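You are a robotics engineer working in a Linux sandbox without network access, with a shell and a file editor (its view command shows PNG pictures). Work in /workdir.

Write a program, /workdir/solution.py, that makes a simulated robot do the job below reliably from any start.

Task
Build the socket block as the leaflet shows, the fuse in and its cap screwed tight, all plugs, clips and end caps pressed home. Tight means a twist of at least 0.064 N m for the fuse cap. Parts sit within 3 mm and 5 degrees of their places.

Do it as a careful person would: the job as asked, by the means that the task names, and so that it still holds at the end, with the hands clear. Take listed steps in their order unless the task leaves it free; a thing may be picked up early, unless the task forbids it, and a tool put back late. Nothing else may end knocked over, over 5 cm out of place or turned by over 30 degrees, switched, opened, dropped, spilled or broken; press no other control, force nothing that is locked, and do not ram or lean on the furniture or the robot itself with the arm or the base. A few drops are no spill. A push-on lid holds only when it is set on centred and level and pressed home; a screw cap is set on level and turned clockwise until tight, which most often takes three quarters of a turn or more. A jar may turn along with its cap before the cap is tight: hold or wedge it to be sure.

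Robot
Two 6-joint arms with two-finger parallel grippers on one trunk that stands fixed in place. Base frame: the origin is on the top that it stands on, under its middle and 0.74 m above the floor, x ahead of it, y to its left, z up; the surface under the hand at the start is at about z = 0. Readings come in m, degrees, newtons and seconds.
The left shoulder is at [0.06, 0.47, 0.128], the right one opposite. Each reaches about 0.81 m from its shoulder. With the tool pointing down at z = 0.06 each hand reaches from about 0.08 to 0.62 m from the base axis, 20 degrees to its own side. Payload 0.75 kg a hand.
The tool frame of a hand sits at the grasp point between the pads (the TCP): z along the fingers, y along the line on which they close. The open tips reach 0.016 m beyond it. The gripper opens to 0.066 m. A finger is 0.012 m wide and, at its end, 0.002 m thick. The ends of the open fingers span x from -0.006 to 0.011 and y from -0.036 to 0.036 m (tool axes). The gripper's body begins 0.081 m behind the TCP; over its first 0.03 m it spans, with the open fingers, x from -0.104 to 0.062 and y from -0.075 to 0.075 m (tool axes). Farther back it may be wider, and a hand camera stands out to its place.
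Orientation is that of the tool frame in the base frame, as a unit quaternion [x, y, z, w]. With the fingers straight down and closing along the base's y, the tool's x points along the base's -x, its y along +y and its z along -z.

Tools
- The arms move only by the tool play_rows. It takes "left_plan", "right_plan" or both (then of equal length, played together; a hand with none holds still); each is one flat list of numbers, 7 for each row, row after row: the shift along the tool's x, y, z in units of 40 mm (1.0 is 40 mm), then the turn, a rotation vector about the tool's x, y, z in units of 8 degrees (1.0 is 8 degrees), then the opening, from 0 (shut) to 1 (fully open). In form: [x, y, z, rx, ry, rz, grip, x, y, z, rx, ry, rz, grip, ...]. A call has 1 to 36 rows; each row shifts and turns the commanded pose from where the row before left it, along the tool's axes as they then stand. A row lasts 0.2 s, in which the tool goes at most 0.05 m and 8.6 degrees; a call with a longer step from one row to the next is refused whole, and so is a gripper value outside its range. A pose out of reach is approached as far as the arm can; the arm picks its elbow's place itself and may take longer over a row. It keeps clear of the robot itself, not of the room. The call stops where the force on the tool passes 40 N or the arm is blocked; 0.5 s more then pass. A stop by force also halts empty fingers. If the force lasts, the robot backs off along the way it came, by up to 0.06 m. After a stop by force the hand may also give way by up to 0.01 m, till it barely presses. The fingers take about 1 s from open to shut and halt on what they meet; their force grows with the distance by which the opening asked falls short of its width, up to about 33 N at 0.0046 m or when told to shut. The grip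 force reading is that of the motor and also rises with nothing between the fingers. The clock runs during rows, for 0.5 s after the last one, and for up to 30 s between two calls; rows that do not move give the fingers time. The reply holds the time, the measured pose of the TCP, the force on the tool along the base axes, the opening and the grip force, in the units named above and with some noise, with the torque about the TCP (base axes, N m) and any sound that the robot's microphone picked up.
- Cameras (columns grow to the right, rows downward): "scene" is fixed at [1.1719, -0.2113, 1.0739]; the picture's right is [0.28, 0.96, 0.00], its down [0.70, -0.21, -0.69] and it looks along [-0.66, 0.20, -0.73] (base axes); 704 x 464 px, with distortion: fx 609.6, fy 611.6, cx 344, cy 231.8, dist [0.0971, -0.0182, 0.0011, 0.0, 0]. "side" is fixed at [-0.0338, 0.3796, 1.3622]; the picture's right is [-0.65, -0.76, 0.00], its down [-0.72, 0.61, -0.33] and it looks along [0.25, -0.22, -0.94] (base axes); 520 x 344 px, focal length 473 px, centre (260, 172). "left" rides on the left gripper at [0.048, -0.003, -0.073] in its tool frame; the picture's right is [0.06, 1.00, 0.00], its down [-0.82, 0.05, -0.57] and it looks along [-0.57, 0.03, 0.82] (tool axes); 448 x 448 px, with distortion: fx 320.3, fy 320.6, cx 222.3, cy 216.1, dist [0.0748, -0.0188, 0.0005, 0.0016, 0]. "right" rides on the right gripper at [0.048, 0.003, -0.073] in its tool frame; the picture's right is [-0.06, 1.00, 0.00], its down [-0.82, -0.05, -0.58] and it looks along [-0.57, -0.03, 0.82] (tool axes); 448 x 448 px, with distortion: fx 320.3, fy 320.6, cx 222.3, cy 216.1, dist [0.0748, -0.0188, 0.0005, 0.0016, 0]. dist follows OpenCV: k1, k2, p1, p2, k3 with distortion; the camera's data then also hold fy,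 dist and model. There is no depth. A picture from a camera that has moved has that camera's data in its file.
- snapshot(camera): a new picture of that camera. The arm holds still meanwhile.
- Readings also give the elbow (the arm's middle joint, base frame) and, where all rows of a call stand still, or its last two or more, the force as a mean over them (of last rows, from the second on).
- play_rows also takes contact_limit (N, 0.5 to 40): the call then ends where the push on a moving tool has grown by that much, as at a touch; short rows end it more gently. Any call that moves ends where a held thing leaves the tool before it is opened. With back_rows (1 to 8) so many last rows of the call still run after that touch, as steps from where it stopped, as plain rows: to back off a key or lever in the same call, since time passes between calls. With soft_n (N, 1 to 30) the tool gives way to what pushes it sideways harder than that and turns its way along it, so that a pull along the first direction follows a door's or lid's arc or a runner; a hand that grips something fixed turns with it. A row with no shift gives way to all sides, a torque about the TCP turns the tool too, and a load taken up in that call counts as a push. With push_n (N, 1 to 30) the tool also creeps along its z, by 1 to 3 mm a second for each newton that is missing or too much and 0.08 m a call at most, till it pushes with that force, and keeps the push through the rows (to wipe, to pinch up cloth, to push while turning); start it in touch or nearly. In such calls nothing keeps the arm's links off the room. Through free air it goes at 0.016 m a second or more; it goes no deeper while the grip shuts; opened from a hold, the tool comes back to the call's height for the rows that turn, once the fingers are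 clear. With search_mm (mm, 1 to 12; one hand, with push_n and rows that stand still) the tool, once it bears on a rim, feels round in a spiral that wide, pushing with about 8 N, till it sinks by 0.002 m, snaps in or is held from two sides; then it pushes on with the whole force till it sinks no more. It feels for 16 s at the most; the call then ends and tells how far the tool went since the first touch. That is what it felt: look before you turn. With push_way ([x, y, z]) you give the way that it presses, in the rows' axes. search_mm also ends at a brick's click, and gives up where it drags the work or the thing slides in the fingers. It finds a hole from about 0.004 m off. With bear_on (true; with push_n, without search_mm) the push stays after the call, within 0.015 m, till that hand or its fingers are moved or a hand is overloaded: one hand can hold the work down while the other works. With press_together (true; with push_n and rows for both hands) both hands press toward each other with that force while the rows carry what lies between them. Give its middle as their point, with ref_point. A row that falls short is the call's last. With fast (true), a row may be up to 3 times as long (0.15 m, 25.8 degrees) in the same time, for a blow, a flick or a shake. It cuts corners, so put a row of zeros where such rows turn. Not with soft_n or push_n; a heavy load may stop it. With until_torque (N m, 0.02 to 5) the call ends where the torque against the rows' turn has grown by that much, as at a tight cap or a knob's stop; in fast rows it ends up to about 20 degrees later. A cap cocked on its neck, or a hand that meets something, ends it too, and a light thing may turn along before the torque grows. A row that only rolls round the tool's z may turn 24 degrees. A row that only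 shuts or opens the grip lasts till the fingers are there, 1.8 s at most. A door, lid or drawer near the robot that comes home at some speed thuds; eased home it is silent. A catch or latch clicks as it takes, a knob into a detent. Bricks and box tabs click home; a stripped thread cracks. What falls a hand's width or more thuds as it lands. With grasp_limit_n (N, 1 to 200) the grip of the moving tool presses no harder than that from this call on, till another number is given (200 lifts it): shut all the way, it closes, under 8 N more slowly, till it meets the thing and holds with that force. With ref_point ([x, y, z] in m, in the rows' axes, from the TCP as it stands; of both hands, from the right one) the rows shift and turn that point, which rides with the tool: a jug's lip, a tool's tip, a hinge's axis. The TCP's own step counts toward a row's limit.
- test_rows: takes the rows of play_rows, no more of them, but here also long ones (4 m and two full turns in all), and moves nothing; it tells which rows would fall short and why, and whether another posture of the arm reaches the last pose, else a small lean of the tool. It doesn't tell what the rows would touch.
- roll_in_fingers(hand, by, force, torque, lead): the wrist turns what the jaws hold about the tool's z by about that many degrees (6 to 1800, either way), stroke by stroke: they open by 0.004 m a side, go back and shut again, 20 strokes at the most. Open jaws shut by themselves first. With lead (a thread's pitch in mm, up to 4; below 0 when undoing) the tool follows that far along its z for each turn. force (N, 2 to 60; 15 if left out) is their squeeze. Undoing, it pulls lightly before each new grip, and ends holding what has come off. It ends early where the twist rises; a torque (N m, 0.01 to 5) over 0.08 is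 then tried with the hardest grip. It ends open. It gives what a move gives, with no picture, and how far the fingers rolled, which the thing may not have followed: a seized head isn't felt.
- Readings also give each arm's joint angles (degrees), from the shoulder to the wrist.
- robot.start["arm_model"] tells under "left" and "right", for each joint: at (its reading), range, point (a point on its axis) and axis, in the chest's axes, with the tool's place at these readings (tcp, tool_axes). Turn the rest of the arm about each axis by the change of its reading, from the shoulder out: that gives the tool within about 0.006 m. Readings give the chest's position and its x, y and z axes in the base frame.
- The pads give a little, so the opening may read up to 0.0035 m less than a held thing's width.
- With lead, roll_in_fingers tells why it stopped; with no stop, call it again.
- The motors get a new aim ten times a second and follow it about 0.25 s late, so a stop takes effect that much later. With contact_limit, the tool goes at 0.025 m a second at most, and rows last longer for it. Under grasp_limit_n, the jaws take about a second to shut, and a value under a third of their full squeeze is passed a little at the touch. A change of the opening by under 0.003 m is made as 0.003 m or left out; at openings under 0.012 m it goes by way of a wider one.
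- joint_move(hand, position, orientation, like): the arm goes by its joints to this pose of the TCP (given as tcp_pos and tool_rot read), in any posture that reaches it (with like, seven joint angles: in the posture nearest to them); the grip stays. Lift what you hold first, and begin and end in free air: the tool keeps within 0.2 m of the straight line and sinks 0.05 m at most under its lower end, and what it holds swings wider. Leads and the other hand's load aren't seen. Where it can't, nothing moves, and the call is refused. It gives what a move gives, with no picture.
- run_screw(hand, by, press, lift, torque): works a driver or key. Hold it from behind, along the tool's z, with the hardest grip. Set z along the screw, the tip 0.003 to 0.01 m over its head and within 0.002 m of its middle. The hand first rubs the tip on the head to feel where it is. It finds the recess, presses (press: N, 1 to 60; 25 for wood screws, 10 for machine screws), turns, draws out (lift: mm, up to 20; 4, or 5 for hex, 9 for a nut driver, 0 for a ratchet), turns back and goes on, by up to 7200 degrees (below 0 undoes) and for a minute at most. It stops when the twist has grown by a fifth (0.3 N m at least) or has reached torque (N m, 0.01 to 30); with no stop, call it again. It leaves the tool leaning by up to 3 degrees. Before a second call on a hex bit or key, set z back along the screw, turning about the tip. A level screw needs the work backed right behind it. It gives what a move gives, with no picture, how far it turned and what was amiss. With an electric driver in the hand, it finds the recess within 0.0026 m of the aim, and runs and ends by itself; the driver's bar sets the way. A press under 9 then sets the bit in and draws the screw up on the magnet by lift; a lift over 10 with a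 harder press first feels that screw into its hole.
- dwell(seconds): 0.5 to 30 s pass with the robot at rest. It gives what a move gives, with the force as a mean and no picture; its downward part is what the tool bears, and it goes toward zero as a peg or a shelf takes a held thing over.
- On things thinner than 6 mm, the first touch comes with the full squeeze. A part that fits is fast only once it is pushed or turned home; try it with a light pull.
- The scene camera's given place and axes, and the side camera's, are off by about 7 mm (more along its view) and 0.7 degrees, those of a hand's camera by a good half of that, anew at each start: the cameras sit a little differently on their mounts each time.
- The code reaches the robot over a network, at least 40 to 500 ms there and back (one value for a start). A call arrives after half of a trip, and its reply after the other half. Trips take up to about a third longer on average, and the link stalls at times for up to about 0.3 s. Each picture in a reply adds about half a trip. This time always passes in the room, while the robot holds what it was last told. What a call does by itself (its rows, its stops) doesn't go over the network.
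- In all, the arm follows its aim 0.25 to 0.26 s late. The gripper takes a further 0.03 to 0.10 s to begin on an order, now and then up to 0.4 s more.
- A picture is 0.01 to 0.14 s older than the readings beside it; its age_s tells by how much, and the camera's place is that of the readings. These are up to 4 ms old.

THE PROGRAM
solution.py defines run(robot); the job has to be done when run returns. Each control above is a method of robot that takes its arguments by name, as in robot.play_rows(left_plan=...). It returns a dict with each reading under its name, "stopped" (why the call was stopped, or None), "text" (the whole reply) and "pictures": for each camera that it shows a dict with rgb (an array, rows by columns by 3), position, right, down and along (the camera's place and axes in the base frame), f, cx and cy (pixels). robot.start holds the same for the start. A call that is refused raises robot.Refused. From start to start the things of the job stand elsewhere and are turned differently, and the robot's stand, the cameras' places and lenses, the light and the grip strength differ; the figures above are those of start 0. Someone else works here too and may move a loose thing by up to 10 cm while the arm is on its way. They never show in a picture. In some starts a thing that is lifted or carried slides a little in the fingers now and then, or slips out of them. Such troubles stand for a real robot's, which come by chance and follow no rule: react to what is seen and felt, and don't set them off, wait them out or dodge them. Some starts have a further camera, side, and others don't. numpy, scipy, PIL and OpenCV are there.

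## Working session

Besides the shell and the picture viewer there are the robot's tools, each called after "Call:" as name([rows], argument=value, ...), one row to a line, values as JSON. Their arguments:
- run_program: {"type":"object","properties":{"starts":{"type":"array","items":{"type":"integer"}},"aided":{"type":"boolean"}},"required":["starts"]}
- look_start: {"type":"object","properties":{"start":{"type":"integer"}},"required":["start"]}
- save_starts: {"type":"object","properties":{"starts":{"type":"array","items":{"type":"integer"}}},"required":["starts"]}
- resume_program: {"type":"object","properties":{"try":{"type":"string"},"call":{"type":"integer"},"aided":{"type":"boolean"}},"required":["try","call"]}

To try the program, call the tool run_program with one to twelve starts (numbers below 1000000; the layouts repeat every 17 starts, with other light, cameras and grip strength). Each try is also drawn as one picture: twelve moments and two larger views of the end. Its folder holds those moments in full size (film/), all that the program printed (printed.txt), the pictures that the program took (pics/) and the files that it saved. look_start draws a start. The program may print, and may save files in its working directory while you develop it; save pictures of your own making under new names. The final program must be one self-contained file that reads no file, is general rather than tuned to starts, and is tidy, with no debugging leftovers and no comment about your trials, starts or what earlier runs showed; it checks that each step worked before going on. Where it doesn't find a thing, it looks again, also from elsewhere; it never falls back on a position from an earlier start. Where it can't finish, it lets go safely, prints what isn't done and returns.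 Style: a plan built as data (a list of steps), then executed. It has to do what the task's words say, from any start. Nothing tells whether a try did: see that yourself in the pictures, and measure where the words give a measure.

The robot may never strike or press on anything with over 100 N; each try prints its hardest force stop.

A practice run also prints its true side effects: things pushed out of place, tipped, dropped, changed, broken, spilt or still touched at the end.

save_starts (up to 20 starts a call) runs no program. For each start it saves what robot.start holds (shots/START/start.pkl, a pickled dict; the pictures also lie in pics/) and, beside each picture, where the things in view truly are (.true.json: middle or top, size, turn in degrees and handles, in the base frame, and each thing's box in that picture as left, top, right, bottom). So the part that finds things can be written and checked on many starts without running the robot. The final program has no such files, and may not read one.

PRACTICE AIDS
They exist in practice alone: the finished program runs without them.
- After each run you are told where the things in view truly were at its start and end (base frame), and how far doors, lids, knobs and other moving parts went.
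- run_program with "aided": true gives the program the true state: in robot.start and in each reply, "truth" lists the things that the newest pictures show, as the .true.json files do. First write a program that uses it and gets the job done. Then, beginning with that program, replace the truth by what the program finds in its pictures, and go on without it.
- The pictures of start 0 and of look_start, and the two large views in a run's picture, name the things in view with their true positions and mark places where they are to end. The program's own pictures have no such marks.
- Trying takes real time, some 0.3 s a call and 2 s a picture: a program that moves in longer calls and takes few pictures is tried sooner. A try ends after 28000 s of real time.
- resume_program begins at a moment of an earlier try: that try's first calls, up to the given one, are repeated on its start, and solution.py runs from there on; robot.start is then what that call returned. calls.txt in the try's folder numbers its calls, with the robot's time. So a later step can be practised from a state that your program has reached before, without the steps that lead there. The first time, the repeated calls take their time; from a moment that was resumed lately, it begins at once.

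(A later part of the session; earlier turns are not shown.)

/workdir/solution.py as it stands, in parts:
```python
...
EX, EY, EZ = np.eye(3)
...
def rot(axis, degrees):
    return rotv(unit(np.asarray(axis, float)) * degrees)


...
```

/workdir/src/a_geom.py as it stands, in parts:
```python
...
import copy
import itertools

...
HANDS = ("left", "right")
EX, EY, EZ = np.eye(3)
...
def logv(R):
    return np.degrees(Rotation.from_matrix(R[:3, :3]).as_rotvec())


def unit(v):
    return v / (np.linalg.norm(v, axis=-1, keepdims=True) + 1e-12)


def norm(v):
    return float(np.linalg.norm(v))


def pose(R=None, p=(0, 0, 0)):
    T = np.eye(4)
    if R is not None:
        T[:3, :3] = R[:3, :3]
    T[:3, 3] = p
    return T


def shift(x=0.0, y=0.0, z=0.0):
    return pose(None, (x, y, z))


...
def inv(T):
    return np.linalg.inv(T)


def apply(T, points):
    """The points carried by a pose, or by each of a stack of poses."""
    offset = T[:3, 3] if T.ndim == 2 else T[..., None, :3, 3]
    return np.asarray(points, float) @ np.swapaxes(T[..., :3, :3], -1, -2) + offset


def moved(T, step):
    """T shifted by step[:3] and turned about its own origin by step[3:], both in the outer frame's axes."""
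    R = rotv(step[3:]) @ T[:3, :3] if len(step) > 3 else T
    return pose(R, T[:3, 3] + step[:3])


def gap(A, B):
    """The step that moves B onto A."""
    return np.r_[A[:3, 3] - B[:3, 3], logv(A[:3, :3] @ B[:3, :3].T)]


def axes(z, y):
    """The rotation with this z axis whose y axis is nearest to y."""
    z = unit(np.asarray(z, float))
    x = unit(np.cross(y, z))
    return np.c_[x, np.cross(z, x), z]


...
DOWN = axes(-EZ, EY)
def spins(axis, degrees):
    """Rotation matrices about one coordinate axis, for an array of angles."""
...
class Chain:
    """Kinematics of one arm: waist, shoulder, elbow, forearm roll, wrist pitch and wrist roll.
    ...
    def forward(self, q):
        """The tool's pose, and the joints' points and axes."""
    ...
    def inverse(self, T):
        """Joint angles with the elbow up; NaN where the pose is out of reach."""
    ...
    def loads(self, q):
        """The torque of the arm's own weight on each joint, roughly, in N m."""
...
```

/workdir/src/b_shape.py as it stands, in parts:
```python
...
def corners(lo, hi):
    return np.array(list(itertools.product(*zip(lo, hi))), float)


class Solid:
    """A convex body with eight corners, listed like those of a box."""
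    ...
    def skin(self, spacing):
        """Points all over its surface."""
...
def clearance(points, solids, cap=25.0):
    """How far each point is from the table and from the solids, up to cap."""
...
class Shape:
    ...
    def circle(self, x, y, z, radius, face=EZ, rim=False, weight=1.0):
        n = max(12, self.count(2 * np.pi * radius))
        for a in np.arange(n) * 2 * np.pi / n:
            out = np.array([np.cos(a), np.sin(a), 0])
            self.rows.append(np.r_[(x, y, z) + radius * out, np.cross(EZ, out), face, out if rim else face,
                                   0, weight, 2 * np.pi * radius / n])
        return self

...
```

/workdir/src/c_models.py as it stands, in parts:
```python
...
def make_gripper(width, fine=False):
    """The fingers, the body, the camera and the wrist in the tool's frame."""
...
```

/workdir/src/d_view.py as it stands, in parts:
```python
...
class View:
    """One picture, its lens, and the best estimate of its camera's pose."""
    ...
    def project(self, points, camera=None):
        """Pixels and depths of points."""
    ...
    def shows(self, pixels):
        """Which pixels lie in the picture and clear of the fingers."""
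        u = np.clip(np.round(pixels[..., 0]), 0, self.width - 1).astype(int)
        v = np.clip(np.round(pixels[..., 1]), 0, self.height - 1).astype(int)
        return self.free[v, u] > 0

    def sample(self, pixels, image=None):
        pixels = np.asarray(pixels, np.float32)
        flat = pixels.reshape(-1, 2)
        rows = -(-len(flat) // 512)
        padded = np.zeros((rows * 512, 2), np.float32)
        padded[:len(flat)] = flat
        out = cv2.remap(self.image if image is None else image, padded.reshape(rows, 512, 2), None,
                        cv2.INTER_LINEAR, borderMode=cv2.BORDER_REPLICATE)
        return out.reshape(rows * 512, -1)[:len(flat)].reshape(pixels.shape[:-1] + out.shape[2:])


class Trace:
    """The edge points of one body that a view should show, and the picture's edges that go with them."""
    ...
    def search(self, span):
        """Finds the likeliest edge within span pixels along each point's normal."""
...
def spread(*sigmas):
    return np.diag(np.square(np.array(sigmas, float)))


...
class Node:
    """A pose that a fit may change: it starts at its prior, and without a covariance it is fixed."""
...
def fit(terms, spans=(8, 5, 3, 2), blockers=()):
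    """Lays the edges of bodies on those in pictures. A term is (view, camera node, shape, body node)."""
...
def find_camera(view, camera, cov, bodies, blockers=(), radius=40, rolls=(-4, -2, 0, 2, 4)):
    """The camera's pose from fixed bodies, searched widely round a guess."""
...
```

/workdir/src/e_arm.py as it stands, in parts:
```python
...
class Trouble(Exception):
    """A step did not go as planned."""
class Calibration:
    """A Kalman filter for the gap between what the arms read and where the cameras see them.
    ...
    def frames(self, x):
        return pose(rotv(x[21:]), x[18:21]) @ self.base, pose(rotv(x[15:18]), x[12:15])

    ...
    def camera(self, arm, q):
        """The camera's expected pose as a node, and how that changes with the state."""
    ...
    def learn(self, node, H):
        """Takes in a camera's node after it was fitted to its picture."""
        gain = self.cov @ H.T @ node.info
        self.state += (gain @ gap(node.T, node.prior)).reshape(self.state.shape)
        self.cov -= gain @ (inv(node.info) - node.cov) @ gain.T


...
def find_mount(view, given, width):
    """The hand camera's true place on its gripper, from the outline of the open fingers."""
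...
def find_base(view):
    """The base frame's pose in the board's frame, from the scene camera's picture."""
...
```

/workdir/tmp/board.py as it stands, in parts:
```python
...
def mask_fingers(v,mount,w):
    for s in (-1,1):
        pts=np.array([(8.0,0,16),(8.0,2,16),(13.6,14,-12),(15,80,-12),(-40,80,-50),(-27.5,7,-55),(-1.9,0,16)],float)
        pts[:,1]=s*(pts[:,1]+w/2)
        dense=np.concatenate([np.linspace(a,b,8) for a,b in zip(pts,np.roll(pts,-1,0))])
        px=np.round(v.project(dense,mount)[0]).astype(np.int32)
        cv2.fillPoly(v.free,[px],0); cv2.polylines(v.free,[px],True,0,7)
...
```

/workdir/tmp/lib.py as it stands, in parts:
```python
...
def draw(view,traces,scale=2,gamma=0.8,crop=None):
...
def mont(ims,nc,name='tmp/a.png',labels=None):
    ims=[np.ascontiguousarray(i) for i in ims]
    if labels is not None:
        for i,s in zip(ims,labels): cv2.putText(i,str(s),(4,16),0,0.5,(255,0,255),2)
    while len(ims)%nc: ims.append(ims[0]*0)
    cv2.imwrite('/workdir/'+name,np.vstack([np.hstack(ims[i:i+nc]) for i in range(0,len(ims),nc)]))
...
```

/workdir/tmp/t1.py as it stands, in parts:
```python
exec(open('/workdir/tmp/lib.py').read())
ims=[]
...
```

```bash
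cd /workdir; python3 - <<'E'
s=open('src/e_arm.py').read()
open('src/e_calib.py','w').write(s)
import os; os.remove('src/e_arm.py')
E
cat > src/f_arm.py <<'E'


# ---------------------------------------------------------------- one arm

OPEN = 66.0


def read_pose(reply, hand):
    return pose(Rotation.from_quat(reply[hand + "_tool_rot"]).as_matrix(), 1000 * np.array(reply[hand + "_tcp_pos"], float))


class Arm:
    """Drives one arm in joint space, against the play that friction gives each joint."""
    PLAY = np.array([0.17, 0.35, 0.42, 0.24, 0.24, 0.24])
    PLAY_PER_LOAD = np.array([0, 0.075, 0, 0, 0, 0])

    def __init__(self, robot, hand, calibration):
        start = robot.start
        self.robot, self.hand, self.calibration = robot, hand, calibration
        self.index, self.side = HANDS.index(hand), 1 if hand == "left" else -1
        self.chain = Chain(start["arm_model"][hand], pose(np.array(start["chest axes"], float).T,
                                                          1000 * np.array(start["chest position"], float)))
        self.limits = self.chain.limits + (6, -6)
        self.limits[2, 0], self.limits[4, 0] = 14, 14
        self.take(start)
        self.command, self.opening = self.reading, OPEN
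        self.centre, self.way = np.zeros(6), np.zeros(6)
        view = View(start["pictures"][hand])
        self.given_mount = inv(self.reading) @ view.read
        self.mount = find_mount(view, self.given_mount, self.width).T
        self.held = None
        self.parked = False

    def take(self, reply):
        self.reply = reply
        self.reading = read_pose(reply, self.hand)
        self.q = self.chain.inverse(self.reading)
        self.width = 1000 * reply[self.hand + "_width"]

    @property
    def tool(self):
        return self.place(self.q)

    def place(self, q):
        return self.calibration.place(self, q)

    def solve(self, T):
        """The joint readings for a true pose of the tool; NaN where the arm cannot take it."""
        q = self.calibration.solve(self, T)
        inside = ((q > self.limits[:, 0]) & (q < self.limits[:, 1])).all(-1)
        return np.where(inside[..., None], q, np.nan)

    def play(self, q):
        return self.PLAY + self.PLAY_PER_LOAD * np.abs(self.chain.loads(q))

    def send(self, commands, **options):
        """Plays commanded poses, one row each; returns why the robot stopped, or None."""
        rows, poses, last = [], [], self.command
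        for T in commands:
            step = gap(T, last)
            count = max(1, int(np.ceil(max(norm(step[:3]) / 48, norm(step[3:]) / 8.3))))
            for goal in [moved(last, step * (k + 1) / count) for k in range(count)]:
                local = inv(last) @ goal
                rows.append([*local[:3, 3] / 40, *logv(local) / 8, self.opening / OPEN])
                poses.append(goal)
                last = goal
        for k in range(0, len(rows), 36):
            plan = [float(v) for row in rows[k:k + 36] for v in row]
            self.take(self.robot.play_rows(**{self.hand + "_plan": plan}, **options))
            self.command = self.reading if self.reply["stopped"] else poses[k:k + 36][-1]
            if self.reply["stopped"]:
                return self.reply["stopped"]
        return None

    def follow(self, path, still=0, free=True, **options):
        """Takes the joints along a path. After a move through free air the friction's lead is measured anew."""
        commands, last = [], self.q
        for q in path:
            self.way = np.where(np.abs(q - last) > 0.03, np.sign(q - last), self.way)
            commands.append(self.chain.forward(q + self.centre + self.way * self.play(q))[0])
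            last = q
        self.parked = False
        stopped = self.send(commands + commands[-1:] * still, **options)
        if free and not stopped:
            lead = self.chain.inverse(self.command) - self.q
            self.centre = np.clip(np.nan_to_num(lead - self.way * self.play(self.q)), -1.5, 1.5)
        return stopped

    def spaced(self, stops, pace=40.0, twist=8.0):
        """Joint angles along straight joint moves through the stops, at most pace apart."""
        path = []
        for a, b in zip(stops, stops[1:]):
            T = self.chain.forward(np.linspace(a, b, 7))[0]
            steps = np.array([gap(B, A) for A, B in zip(T, T[1:])])
            count = 6 * max(np.linalg.norm(steps[:, :3], axis=1).max() / pace, np.linalg.norm(steps[:, 3:], axis=1).max() / twist)
            path += list(np.linspace(a, b, int(count) + 2)[1:])
        return np.array(path)

    def line(self, T, pace=10.0, start=None):
        """Joint angles along a straight move of the tool."""
        start = self.tool if start is None else start
        step = gap(T, start)
        count = int(max(norm(step[:3]) / pace, norm(step[3:]) / 5)) + 1
        path = self.calibration.solve(self, np.array([moved(start, step * (k + 1) / count) for k in range(count)]))
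        if np.isnan(path).any():
            raise Trouble(f"the {self.hand} arm cannot reach that far")
        return path

    def settle(self, T, tolerance=0.3, tries=6):
        """Brings the tool onto T by small corrections; returns how far off it stays."""
        for _ in range(tries + 1):
            error = gap(T, self.tool)
            miss = max(norm(error[:3]), 0.6 * norm(error[3:]))
            if miss < tolerance or _ == tries:
                return miss
            self.follow(self.line(T), still=1)

    def solids(self, q=None, width=None):
        """The gripper and the forearm as obstacles."""
        q = self.q if q is None else q
        T = self.place(q)
        base = self.calibration.frames(self.calibration.state[self.index])[0]
        points = apply(base, self.chain.forward(q)[1])
        out = [solid.at(T) for solid in make_gripper(self.width if width is None else width)]
        for a, b in ((points[1], points[2]), (points[2], points[4])):
            out.append(Solid(corners((-45, -45, -40), (45, 45, norm(b - a) + 30))).at(pose(axes(b - a, np.cross(EZ, b - a)), a)))
        return out

    def snap(self):
        """A picture from the hand camera, with the fingers masked, and the joint readings that go with it."""
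        view = View(self.robot.snapshot(camera=self.hand)["pictures"][self.hand])
        view.arm, view.q, view.opening = self, self.chain.inverse(view.read @ inv(self.given_mount)), self.width
        view.mask_fingers(self.mount, self.width)
        return view
E
python3 - <<'E'
s=open('/workdir/src/d_view.py').read()
s=s.replace('''    def sample(self, pixels, image=None):''','''    def mask_fingers(self, mount, width):
        outline = np.array([(8, 0, 16), (8, 2, 16), (13.6, 14, -12), (15, 80, -12), (-40, 80, -50), (-27.5, 7, -55), (-1.9, 0, 16)])
        for side in (-1, 1):
            points = (outline + (0, width / 2, 0)) * (1, side, 1)
            dense = np.concatenate([np.linspace(a, b, 8) for a, b in zip(points, np.roll(points, -1, 0))])
            polygon = np.round(self.project(dense, mount)[0]).astype(np.int32)
            cv2.fillPoly(self.free, [polygon], 0)
            cv2.polylines(self.free, [polygon], True, 0, 7)

    def sample(self, pixels, image=None):''')
open('/workdir/src/d_view.py','w').write(s)
E
cat > src/h_cell.py <<'E'


# ---------------------------------------------------------------- the work cell: seeing and moving

@functools.lru_cache(maxsize=None)
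def gripper_skin(width):
    """Points on the gripper, and the room that each needs beyond the fingertips'."""
    solids = make_gripper(width)
    spacings = (3.5, 9, 3.5, 9, 16, 16, 30)
    skins = [solid.skin(spacing) for solid, spacing in zip(solids, spacings)]
    return np.concatenate(skins), np.concatenate([np.full(len(s), 0.5 * (d - 3.5)) for s, d in zip(skins, spacings)])


class Cell:
    """Both arms, and what is known of the table."""

    def __init__(self, robot):
        self.robot = robot
        self.calibration = Calibration(find_base(View(robot.start["pictures"]["scene"])))
        self.arms = [Arm(robot, hand, self.calibration) for hand in HANDS]
        self.rail = Node(np.eye(4), spread(0.7, 0.7, 0.05, 0.02, 0.02, 0.25))
        self.parts = []

    def other(self, arm):
        return self.arms[1 - arm.index]

    def fixtures(self):
        """The board, the rail, and the room kept free round the robot's feet and the things beyond the board."""
        base = self.calibration.base
        solids = BOARD.solids + [s.at(self.rail.T) for s in RAIL.solids]
        feet = [((-60, 385, 0), (150, 560, 30)), ((-60, -560, 0), (150, -385, 30)), ((-40, 410, 0), (120, 530, 170)),
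                ((-40, -530, 0), (120, -410, 170)), ((-40, -50, 0), (80, 50, 40)), ((-20, -30, 0), (55, 30, 700))]
        return solids + [Solid(corners(*box)).at(base) for box in feet]

    def obstacles(self, arm, but=(), other=True):
        solids = self.fixtures() + (self.other(arm).solids() if other else [])
        for part in self.parts:
            if part.T is not None and part not in but and part is not arm.held:
                solids += [s.at(part.T) for s in part.shape.solids]
        return solids

    def room(self, arm, path, solids):
        """The clearance of the hand and its load at each of the joint angles."""
        points, pad = gripper_skin(round(max(arm.width, arm.opening)))
        if arm.held is not None:
            load = apply(inv(arm.held.grasp), arm.held.skin)
            points, pad = np.r_[points, load], np.r_[pad, np.zeros(len(load))]
        return (clearance(apply(arm.place(path), points), solids) - pad).min(-1)

    def route(self, arm, goal):
        """Stops of a free way from the arm's joints to the goal's, or None."""
        solids = self.obstacles(arm)
        ends = np.array([arm.q, goal])
        tools = arm.place(ends)
        wanted = np.minimum(self.room(arm, ends, solids) - 1, 14)
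        options = [[]]
        for lift in (25, 60, 110, 170):
            height = tools[:, 2, 3].max() + lift
            a, b = (arm.solve(shift(z=height - T[2, 3]) @ T) for T in tools)
            options += [[a], [b], [a, b]]
        rest = self.rest(arm)
        backs = [arm.solve(T @ shift(z=-60)) for T in tools]
        options += [[backs[0]], [backs[1]], backs, [rest], [backs[0], rest], [rest, backs[1]], [backs[0], rest, backs[1]]]
        for vias in options:
            stops = [arm.q, *vias, goal]
            if not np.isnan(stops).any():
                path = arm.spaced(stops, 16, 7)
                away = np.linalg.norm(arm.place(path)[:, None, :3, 3] - tools[:, :3, 3], axis=2)
                if (self.room(arm, path, solids) > np.minimum((wanted + 0.15 * away).min(1), 14)).all():
                    return stops
        return None

    def travel(self, arm, goal, still=1):
        stops = self.route(arm, goal)
        if stops is None:
            raise Trouble(f"no free way for the {arm.hand} arm")
        if arm.follow(arm.spaced(stops), still):
            raise Trouble(f"the {arm.hand} arm met something")

    def rest(self, arm):
        return np.array([-22.0 * arm.side, -88, 80, 0, 98, 0])

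    def park(self, arm):
        if not arm.parked:
            self.travel(arm, self.rest(arm), 0)
            arm.parked = True

    def locate(self, view, wide=False):
        """Sets the picture's camera pose from the readings and the board, and learns from it."""
        arm = view.arm
        node, H = self.calibration.camera(arm, view.q)
        blockers = [(part.shape, part.T) for part in self.parts if part.T is not None]
        cov = node.cov
        if wide:
            node.T = find_camera(view, node.T, cov, [(BOARD, np.eye(4)), (RAIL, self.rail.T)], blockers, 70).T
        rail = Node(self.rail.T, spread(0.5, 0.5, 0.05, 0.02, 0.02, 0.2))
        view.traces = fit([(view, node, BOARD, Node(np.eye(4))), (view, node, RAIL, rail)], (6, 4, 3, 2), blockers)
        error = gap(node.T, node.prior)
        view.node, view.surprise = node, float(np.sqrt(error @ node.info @ error))
        view.trusted = node.support > 25 and node.share > 0.4 and view.surprise < 6
        if view.trusted:
            self.calibration.learn(node, H)
        view.pose = node.T if view.trusted else node.prior
        return view

    def sights(self, arm, point, distance, bearing, leans=(0,)):
        """Joint angles that show the point above the fingertips, best first; bearing is the way the camera faces."""
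        ray = apply(arm.mount, distance * unit(np.array([0, -0.28, 1])))
        turns = np.array([(yaw, lean) for yaw in range(-180, 180, 15) for lean in (*leans, 15, -15, 30)])
        T = np.tile(np.eye(4), (len(turns), 1, 1))
        T[:, :3, :3] = spins(2, bearing + turns[:, 0]) @ spins(1, -turns[:, 1]) @ DOWN
        T[:, :3, 3] = point - T[:, :3, :3] @ ray
        q = arm.solve(T)
        cost = np.abs(turns[:, 0]) + 3 * np.abs(turns[:, 1] - leans[0])
        return [q[k] for k in np.argsort(cost) if not np.isnan(q[k]).any()]

    def look(self, arm, point, distance, bearing, wide=False, leans=(0,)):
        solids = self.obstacles(arm)
        for q in self.sights(arm, np.asarray(point, float), distance, bearing, leans):
            if self.room(arm, q, solids) > 14 and self.route(arm, q) is not None:
                self.travel(arm, q, 2)
                return self.locate(arm.snap(), wide)
        raise Trouble(f"the {arm.hand} camera finds no place to look from")
E
sed -i 's/^import itertools/import functools\nimport itertools/' src/a_geom.py
cat > tmp/build.py <<'E'
import glob,sys
src=''.join(open(f).read() for f in sorted(glob.glob('/workdir/src/*.py')))
extra=''.join('\n\n'+open('/workdir/tmp/'+f).read() for f in sys.argv[1:])
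open('/workdir/solution.py','w').write(src+extra)
E
cat > tmp/x_survey.py <<'E'
import pickle,time
np.set_printoptions(precision=2,suppress=True,linewidth=170)
K=[0]
_snap=Arm.snap
def snap(self):
    r=self.robot.snapshot(camera=self.hand); pic=r['pictures'][self.hand]
    view=View(pic); view.arm,view.q,view.opening=self,self.chain.inverse(view.read@inv(self.given_mount)),self.width
    view.mask_fingers(self.mount,self.width); view.pic=pic; return view
Arm.snap=snap
SURVEY={0:[((0,310,10),290,90,0),((120,330,10),280,0,0),((130,130,10),280,-40,0),((0,60,10),270,-110,0),((-20,170,10),260,-150,20),((-120,320,0),290,170,0),((40,370,10),280,-60,-20),((150,380,10),280,80,0),((160,220,10),250,30,15)],
        1:[((10,-335,10),290,-90,0),((140,-360,10),280,0,0),((130,-190,10),280,40,0),((130,-40,10),280,70,0),((0,-90,10),270,130,20),((-110,-380,0),290,-170,0),((40,-380,10),280,60,-20),((160,-370,10),280,-80,0),((160,-150,10),250,-30,15)]}
def run(robot):
    t=time.process_time(); cell=Cell(robot); out=[]
    for arm in cell.arms: cell.park(arm)
    for arm in cell.arms:
        for k,(p,d,b,lean) in enumerate(SURVEY[arm.index]):
            v=cell.look(arm,p,d,b,wide=k<3,leans=(lean,))
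            out.append(dict(hand=arm.hand,pic=v.pic,q=v.q,width=v.opening,pose=v.pose,trusted=v.trusted))
            open('log.txt','a').write(f'{arm.hand} {k} {v.trusted} sup {v.node.support:.0f} {v.node.share:.2f} sur {v.surprise:.1f} {gap(v.node.T,v.node.prior)} t {arm.reply["time"]} {time.process_time()-t:.1f} centre {arm.centre} q {arm.q.round()}\n')
        if arm.index==1:
            v=cell.look(arm,(300,0,60),230,10,leans=(25,)); cv2.imwrite('leaflet.png',v.pic['rgb'][::-1,::-1,::-1])
        cell.park(arm)
    pickle.dump(dict(views=out,start={k:v for k,v in robot.start.items()},mounts=[a.mount for a in cell.arms],base=cell.calibration.base,state=cell.calibration.state,scene=robot.snapshot(camera='scene')['pictures']['scene']),open('survey.pkl','wb'))
E
python3 tmp/build.py x_survey.py; python3 -c "
exec(open('/workdir/solution.py').read())
class R: pass
r=R(); r.start=pickle.load(open('/workdir/shots/0/start.pkl','rb'))
t=time.time(); c=Cell(r); print(time.time()-t)
for a in c.arms:
    print(a.place(c.rest(a))[:3,3]); t=time.time(); print(c.route(a,c.rest(a)),time.time()-t, len(gripper_skin(66)[0]))
"
```

```text
6.669217586517334
[ 32.85 296.2  275.71]
None 0.07993483543395996 1848
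[  33.88 -413.24  275.79]
None 0.07465219497680664 1848
```

```bash
cd /workdir; python3 -c "
exec(open('/workdir/solution.py').read())
class R: pass
r=R(); r.start=pickle.load(open('/workdir/shots/0/start.pkl','rb'))
c=Cell(r)
for a in c.arms:
    p=a.spaced([a.q,c.rest(a)],16,7); print(c.room(a,p,c.obstacles(a)))
    print([len(s.planes) for s in make_gripper(66)])
"
```

```text
[11.75 11.75 11.75 11.75 11.75 11.75 11.75 11.75 11.75 11.75 11.75 11.75 11.75 11.75]
[6, 6, 6, 6, 6, 6, 6]
[11.75 11.75 11.75 11.75 11.75 11.75 11.75 11.75 11.75 11.75 11.75 11.75 11.75 11.75 11.75 11.75]
[6, 6, 6, 6, 6, 6, 6]
```

```bash
cd /workdir; sed -i 's/np.full(len(s), 0.5 \* (d - 3.5))/np.full(len(s), min(0.5 * (d - 3.5), 7))/; s/spacings = (3.5, 9, 3.5, 9, 16, 16, 30)/spacings = (3.5, 11, 3.5, 11, 18, 16, 34)/' src/h_cell.py; python3 tmp/build.py x_survey.py
```

```text
(no output)
```

Call:
run_program(starts=[0])

```text
start 0: the program ran to its end; ended at 79 s after 43 calls; force stops 0; side effects: none; picture: runs/009_start0/film.png
truly, at the start (base frame, m): switch module middle [0.494, -0.008, 0.033], turned 65.0 degrees; white outlet module middle [0.466, 0.309, 0.03], turned -180.0 degrees; grey outlet module middle [0.428, -0.096, 0.03], turned 93.0 degrees; red outlet module middle [0.47, 0.075, 0.03], turned -90.0 degrees; charger module middle [0.463, -0.199, 0.03], turned -109.0 degrees; data module middle [0.47, 0.155, 0.03], turned -90.0 degrees; fuse middle [0.375, -0.34, 0.028], turned -90.0 degrees; end cap middle [0.142, 0.332, 0.009], turned 130.0 degrees; end cap middle [0.411, 0.308, 0.019], turned 10.0 degrees; fuse cap middle [0.518, -0.344, 0.02], turned 7.0 degrees; cord clip middle [0.181, -0.336, 0.009], turned 78.0 degrees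; cord clip middle [0.371, -0.309, 0.019], turned 72.0 degrees; outlet tester middle [0.297, 0.376, 0.037], turned 179.0 degrees; plug timer middle [0.488, 0.391, 0.03], turned 14.0 degrees; phone charger middle [0.402, 0.43, 0.025], turned -86.0 degrees; memory stick middle [0.24, -0.265, 0.042], turned 0.0 degrees
truly, at the end (base frame, m): switch module middle [0.494, -0.008, 0.033], turned 65.0 degrees; white outlet module middle [0.466, 0.309, 0.03], turned -180.0 degrees; grey outlet module middle [0.428, -0.096, 0.03], turned 93.0 degrees; red outlet module middle [0.47, 0.075, 0.03], turned -90.0 degrees; charger module middle [0.463, -0.199, 0.03], turned -109.0 degrees; data module middle [0.47, 0.155, 0.03], turned -90.0 degrees; fuse middle [0.375, -0.34, 0.028], turned -90.0 degrees; end cap middle [0.142, 0.332, 0.009], turned 130.0 degrees; end cap middle [0.411, 0.308, 0.019], turned 10.0 degrees; fuse cap middle [0.518, -0.344, 0.02], turned 7.0 degrees; cord clip middle [0.181, -0.336, 0.009], turned 78.0 degrees; cord clip middle [0.371, -0.309, 0.019], turned 72.0 degrees; outlet tester middle [0.297, 0.376, 0.037], turned 179.0 degrees; plug timer middle [0.488, 0.391, 0.03], turned 14.0 degrees; phone charger middle [0.402, 0.43, 0.025], turned -86.0 degrees; memory stick middle [0.24, -0.265, 0.042], turned 0.0 degrees
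```

```bash
cd /workdir; cat runs/009_start0/log.txt; python3 - <<'E'
exec(open('tmp/lib.py').read())
d=pickle.load(open('runs/009_start0/survey.pkl','rb')); print(d['state'])
ims=[]
for x in d['views']:
    v=View(x['pic']); v.mask_fingers(d['mounts'][HANDS.index(x['hand'])],x['width'])
    ims.append(cv2.resize(draw(v,[Trace(v,x['pose'],s,np.eye(4)).search(3) for s in (BOARD,RAIL)],1),(336,336),interpolation=cv2.INTER_AREA))
mont(ims,6,labels=range(18))
E
```

```text
left 0 True sup 249 0.70 sur 1.4 [-5.83 20.44  2.08  1.18  0.81  2.31] t 14.3 6.9 centre [-0.38  0.12 -0.49  0.54  0.42 -0.67] q [ -30.  -91.   95.   -0.   85. -120.]
left 1 True sup 163 0.91 sur 4.2 [ 9.84  4.17 -2.4  -1.84  1.13  0.13] t 18.1 7.2 centre [-0.34  0.05 -0.43  0.61  0.45 -0.31] q [-17. -80.  86.  -1.  82. -15.]
left 2 True sup 229 0.85 sur 2.8 [ 2.79  4.13  3.73 -0.3   0.1  -0.02] t 20.6 7.5 centre [-0.12  0.09 -0.45  0.05  0.12 -0.44] q [-39. -63.  62.   2.  89.   3.]
left 3 True sup 581 0.72 sur 2.5 [-0.99  2.63 -1.11 -0.52 -0.08  0.01] t 23.7 7.6 centre [ 0.08 -0.47 -0.35  0.18  0.37  0.13] q [-53. -66.  70.   1.  83.  59.]
left 4 True sup 359 0.83 sur 1.6 [-1.01  1.34  0.37 -0.09 -0.31  0.15] t 26.1 7.7 centre [ 0.   -0.4  -0.26  0.14  0.25 -0.35] q [-27. -68.  80. -15.  86. 128.]
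left 5 True sup 183 0.88 sur 2.4 [ 0.6   0.32 -1.36  0.07  0.04 -0.  ] t 28.4 7.8 centre [-0.17  0.25 -0.28  0.16  0.22 -0.39] q [ -34. -107.  111.    1.   83.  158.]
left 6 True sup 477 0.89 sur 1.3 [ 0.27 -0.17 -0.32  0.09 -0.01 -0.05] t 33.1 7.9 centre [-0.3  -0.01 -0.27  0.48  0.49 -0.5 ] q [-24. -77.  84.  13.  97.  38.]
left 7 True sup 193 0.87 sur 1.0 [ 0.36  0.31 -0.14 -0.05  0.04 -0.03] t 37.9 8.0 centre [-0.37 -0.35 -0.05  0.76  0.01 -0.25] q [-15. -69.  72.   1.  86. -93.]
left 8 True sup 122 0.90 sur 0.4 [ 0.07  0.04  0.08 -0.   -0.03 -0.01] t 40.4 8.0 centre [ 0.04  0.04 -0.17  0.17 -0.   -0.1 ] q [-44. -67.  79.  17.  73. -75.]
right 0 True sup 290 0.84 sur 1.7 [ 5.58  4.29 -0.11 -2.57 -1.16 -1.31] t 46.5 8.4 centre [ 0.16  0.16 -0.27 -0.02  0.08  0.22] q [ 40. -80.  83.  -1.  87. 129.]
right 1 True sup 110 0.81 sur 1.3 [-1.04  1.29  0.28 -0.48  0.41  0.03] t 50.3 8.6 centre [ 0.42  0.03 -0.16 -0.75  0.02  0.54] q [ 23. -76.  81.   3.  85.  21.]
right 2 True sup 206 0.84 sur 1.0 [ 0.38 -0.89  0.8   0.25  0.01 -0.03] t 52.7 8.9 centre [-0.04 -0.01 -0.26  0.06  0.   -0.11] q [ 39. -63.  62.   2.  90.  -2.]
right 3 True sup 304 0.83 sur 1.8 [-0.4  -0.17 -0.52  0.24  0.04  0.09] t 55.1 9.0 centre [ 0.05 -0.12 -0.15 -0.27 -0.28 -0.2 ] q [ 44. -59.  62.  10.  73. -29.]
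right 4 True sup 472 0.77 sur 0.8 [ 0.56  0.22 -0.08 -0.    0.09  0.1 ] t 57.8 9.1 centre [ 0.14 -0.42 -0.25 -0.11 -0.07  0.21] q [ 36. -59.  67.  23.  83. -98.]
right 5 True sup 139 0.88 sur 0.7 [-0.3   0.16 -0.3  -0.05  0.02  0.02] t 60.8 9.2 centre [ 0.13  0.11 -0.09 -0.05 -0.11  0.27] q [  32. -103.  107.    3.   84. -160.]
right 6 True sup 493 0.90 sur 1.2 [ 0.07  0.29 -0.27 -0.05 -0.1   0.03] t 65.3 9.3 centre [ 0.39  0.22 -0.29 -0.22  0.28  0.25] q [ 30. -74.  78.  -7. 101. -32.]
right 7 True sup 153 0.83 sur 1.2 [-0.12  0.41  0.3  -0.01  0.01 -0.04] t 70.0 9.4 centre [ 0.25 -0.05 -0.3  -0.51  0.01  0.42] q [ 24. -61.  60.   3.  91. 101.]
right 8 True sup 44 0.80 sur 0.6 [-0.1  -0.11 -0.15  0.01  0.05 -0.02] t 72.8 9.4 centre [-0.03  0.08 -0.54 -0.17  0.25  0.19] q [ 54. -45.  43. -12.  89.  82.]
[[ 0.71 -0.41  0.11 -1.3   1.93 -1.92  0.    0.04 -0.01 -0.04  0.02  0.   -0.41  0.01 -0.36  0.23 -0.1  -0.05  0.63 23.12  0.03 -0.08  0.24 -0.34]
 [ 1.19  0.74 -1.1  -2.93  1.42  2.66  0.   -0.03 -0.03 -0.02 -0.    0.    1.05  0.01 -0.26 -0.02 -0.    0.07  0.69 23.91 -0.99  0.05  0.13 -0.45]]
```

View /workdir/tmp/a.png

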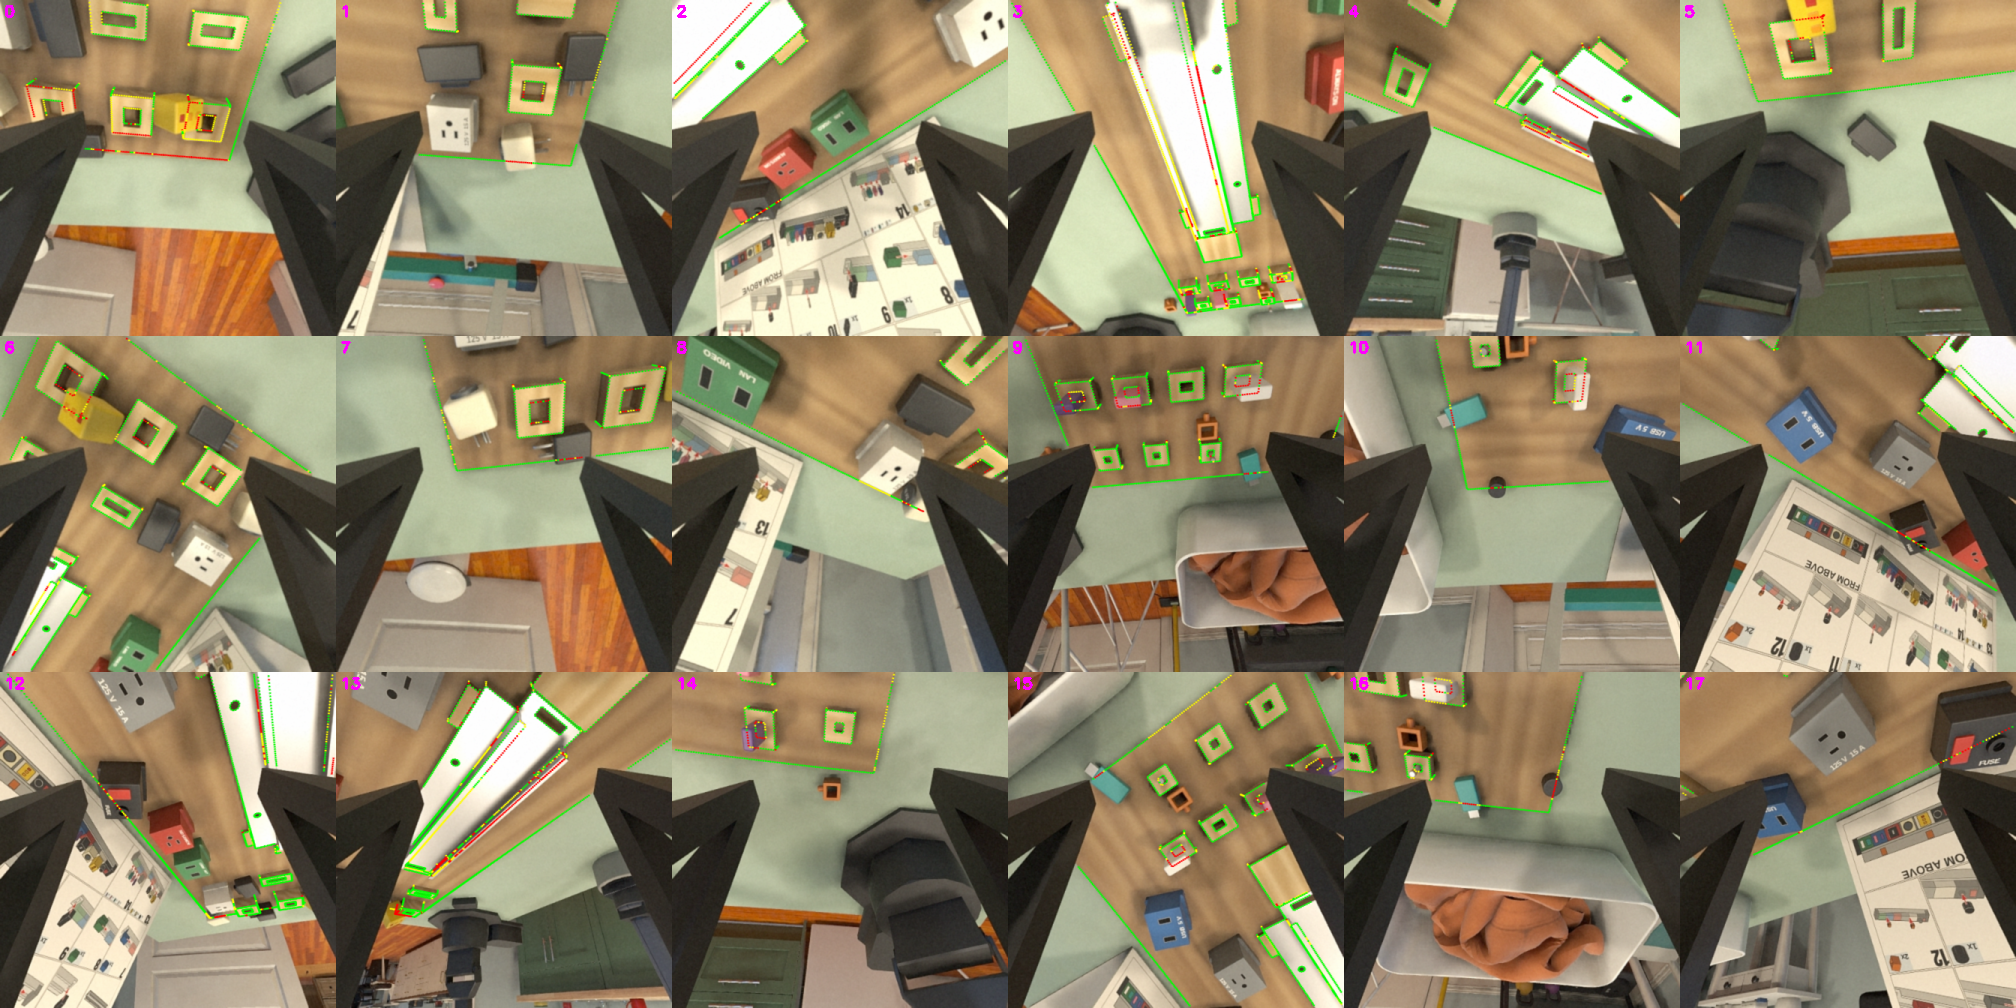

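```bash
cd /workdir; cat > tmp/truth.py <<'E'
import re
SHIFT={4:-50,7:-50,8:-50,6:50,13:50}
TRUTH={}
for l in open('/workdir/tmp/all.txt'):
    if l.startswith('---'): s=int(l.split()[-1]); TRUTH[s]=[]; continue
    m=re.match(r'\s+(.*?)\s+\[(.*?)\] \[(.*?)\] yaw (\S+) tilt (\S+) \[(.*?)\]',l)
    if m:
        c=np.array(eval(m[2]))*1000-(315,35+SHIFT.get(s,0),0); TRUTH[s].append((m[1],c,float(m[4]),float(m[5])))
E
python3 - <<'E'
exec(open('tmp/lib.py').read()); exec(open('tmp/truth.py').read())
by={}
for s in TRUTH:
    for n,c,y,t in TRUTH[s]: by.setdefault(n,[]).append((*c,t))
for n,v in by.items():
    v=np.array(v); print(n,len(v),v.min(0),v.max(0),sorted(set(v[:,3].astype(int).tolist())))
im=np.full((620,1100,3),255,np.uint8)
f=lambda p:(int(550-p[1]),int(330-p[0]))
for s in BOARD.solids+RAIL.solids: cv2.rectangle(im,f(s.lo),f(s.hi),(150,150,150),1)
cols={n:tuple(int(x) for x in cv2.cvtColor(np.uint8([[[i*180//len(by),255,200]]]),cv2.COLOR_HSV2BGR)[0,0]) for i,n in enumerate(by)}
for i,(n,v) in enumerate(by.items()):
    for p in v: cv2.circle(im,f(p),4,cols[n],-1)
    cv2.putText(im,n,(10+180*(i%6),570+16*(i//6)),0,0.45,cols[n],1)
cv2.imwrite('tmp/a.png',im)
E
```

```text
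charger module 17 [  56. -264.   30.    0.] [ 178. -134.   30.    0.] [0]
cord clip 34 [-163. -447.    9.   59.] [ 120. -285.   22.  122.] [59, 90, 102, 103, 122]
data module 17 [106. 120.  30.   0.] [186. 167.  30.   0.] [0]
end cap 34 [-173.  198.    9.    0.] [217. 365.  33. 100.] [0, 71, 81, 82, 88, 90, 97, 98, 99, 100]
fuse 15 [  60. -375.   28.    0.] [  60. -375.   28.    0.] [0]
fuse cap 17 [ 125. -398.   10.    0.] [ 240. -272.   20.   90.] [0, 90]
grey outlet module 17 [  78. -216.   30.    0.] [ 182. -105.   30.    0.] [0]
memory stick 17 [ -75. -300.   42.    0.] [ -75. -300.   42.    0.] [0]
outlet tester 17 [-173.  265.   16.    0.] [-10. 381.  44.  99.] [0, 33, 90, 95, 96, 99]
phone charger 17 [  6. 291.  15.  72.] [224. 453.  25.  99.] [72, 75, 90, 97, 98, 99]
plug timer 17 [ 20. 223.  26.   0.] [173. 481.  42. 180.] [0, 66, 70, 90, 93, 180]
red outlet module 17 [ 104. -225.   30.    0.] [184. 152.  30.   0.] [0]
switch module 17 [  81. -235.   33.    0.] [179.  79.  33.   0.] [0]
white outlet module 17 [ 23. 200.  26.   0.] [226. 439.  30.  15.] [0, 12, 13, 15]
card reader 2 [ -20. -300.   39.    0.] [ -20. -300.   39.    0.] [0]
```

View /workdir/tmp/a.png

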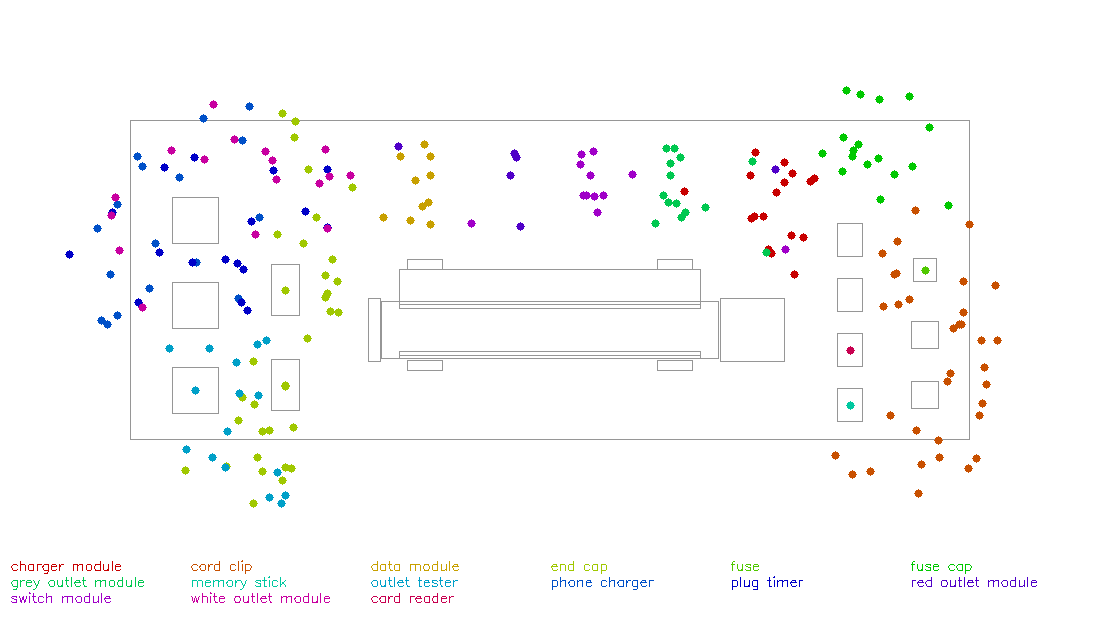

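```bash
cd /workdir; cat > tmp/cover.py <<'E'
exec(open('/workdir/tmp/lib.py').read())
class R: pass
r=R(); r.start=pickle.load(open('/workdir/shots/0/start.pkl','rb'))
c=Cell(r); c.calibration.base=inv(shift(315,35))
G=np.array([(x,y,25) for x in range(-190,251,20) for y in range(-470,491,20)],float)
base=G+(315,35,0)
G=G[(np.hypot(base[:,0]-40,abs(base[:,1])-470)>125)&~((G[:,0]>200)&(abs(G[:,1])<200))&~((G[:,0]<-110)&(abs(G[:,1])<170))]
W=np.where((abs(G[:,1])>200),1,np.where(G[:,0]>60,0.8,0.3))
cands=[]
for arm in c.arms:
    v=View(r.start['pictures'][arm.hand]); v.mask_fingers(arm.given_mount,66); arm.mount=arm.given_mount
    for x,y,b,lean in itertools.product(range(-120,181,60),range(0,421,60),range(-180,180,30),(-15,0)):
        y*=arm.side; D=340
        ray=apply(arm.mount,D*unit(np.array([0,-0.28,1]))); Rm=rot(EZ,b)@rot(EY,-lean)@DOWN; T=pose(Rm,np.array([x,y,10])-Rm@ray)
        q=arm.solve(np.array([shift(0,d)@T for d in (-50,0,50)]))
        if np.isnan(q).any() or (q[:,2]<25).any() or (abs(q[:,5])>160).any() or T[0,3]<-150 or T[0,3]>190: continue
        cam=T@arm.mount; ok=np.ones(len(G),bool)
        for o in ((25,0,0),(-25,0,0),(0,25,0),(0,-25,0)):
            px,d=v.project(G+o,cam); ok&=v.shows(px)&(d>50)
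        dirs=cam[:3,3]-G; dist=np.linalg.norm(dirs,axis=1); dirs/=dist[:,None]
        ok&=(dirs[:,2]>0.68)
        cands.append(((arm.hand,x,y,b,lean),ok,dirs))
print(len(cands))
chosen=[];cnt=np.zeros(len(G))
for it in range(24):
    best=None
    for k,ok,dirs in cands:
        div=np.ones(len(G))
        for k2,ok2,d2 in chosen: div=np.where(ok2,np.minimum(div,0.25+np.linalg.norm(dirs-d2,axis=1)/0.5),div)
        s=(W*ok*div*np.array([1,.75,.35,.08,.02,0,0,0,0,0,0,0,0,0])[cnt.astype(int)]).sum()
        if best is None or s>best[0]: best=(s,k,ok,dirs)
    chosen.append(best[1:]); cnt+=best[2]; print(it,best[1],round(best[0]),[round(float((W*(cnt>=n)).sum()/W.sum()),3) for n in (1,2,3)])
E
python3 tmp/cover.py
```

```text
1149
0 ('left', -60, 300, 0, -15) 248 [0.303, 0.0, 0.0]
1 ('right', -60, -300, 0, -15) 242 [0.599, 0.0, 0.0]
2 ('right', 120, -300, -180, -15) 195 [0.672, 0.221, 0.0]
3 ('left', 120, 180, 120, -15) 190 [0.759, 0.415, 0.0]
4 ('left', 0, 180, 60, -15) 131 [0.786, 0.541, 0.123]
5 ('right', 0, -180, -60, -15) 128 [0.84, 0.609, 0.272]
6 ('left', 60, 180, -90, -15) 93 [0.906, 0.659, 0.32]
7 ('left', -120, 420, -90, -15) 81 [0.942, 0.704, 0.398]
8 ('right', 0, -420, 60, -15) 79 [0.952, 0.772, 0.476]
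9 ('left', -120, 60, 0, -15) 61 [0.966, 0.831, 0.515]
10 ('left', 180, 420, 150, -15) 56 [0.983, 0.853, 0.6]
11 ('right', -120, -420, 90, -15) 52 [0.989, 0.89, 0.68]
12 ('right', 180, -420, 90, -15) 42 [0.999, 0.912, 0.736]
13 ('left', 120, 360, -60, -15) 30 [0.999, 0.936, 0.769]
14 ('right', -120, -120, 0, -15) 28 [1.0, 0.95, 0.825]
15 ('left', -120, 180, 90, -15) 26 [1.0, 0.973, 0.849]
16 ('right', -60, -360, -30, -15) 16 [1.0, 0.983, 0.876]
17 ('left', -120, 240, -60, -15) 15 [1.0, 0.991, 0.902]
18 ('left', 180, 420, -90, 0) 14 [1.0, 0.997, 0.926]
19 ('right', -120, -180, -90, -15) 8 [1.0, 0.998, 0.944]
20 ('left', 120, 120, -180, -15) 7 [1.0, 0.998, 0.96]
21 ('left', -120, 360, 0, -15) 6 [1.0, 0.998, 0.977]
22 ('right', 120, -360, 60, -15) 6 [1.0, 1.0, 0.987]
23 ('right', 0, -240, 90, -15) 4 [1.0, 1.0, 0.991]
```

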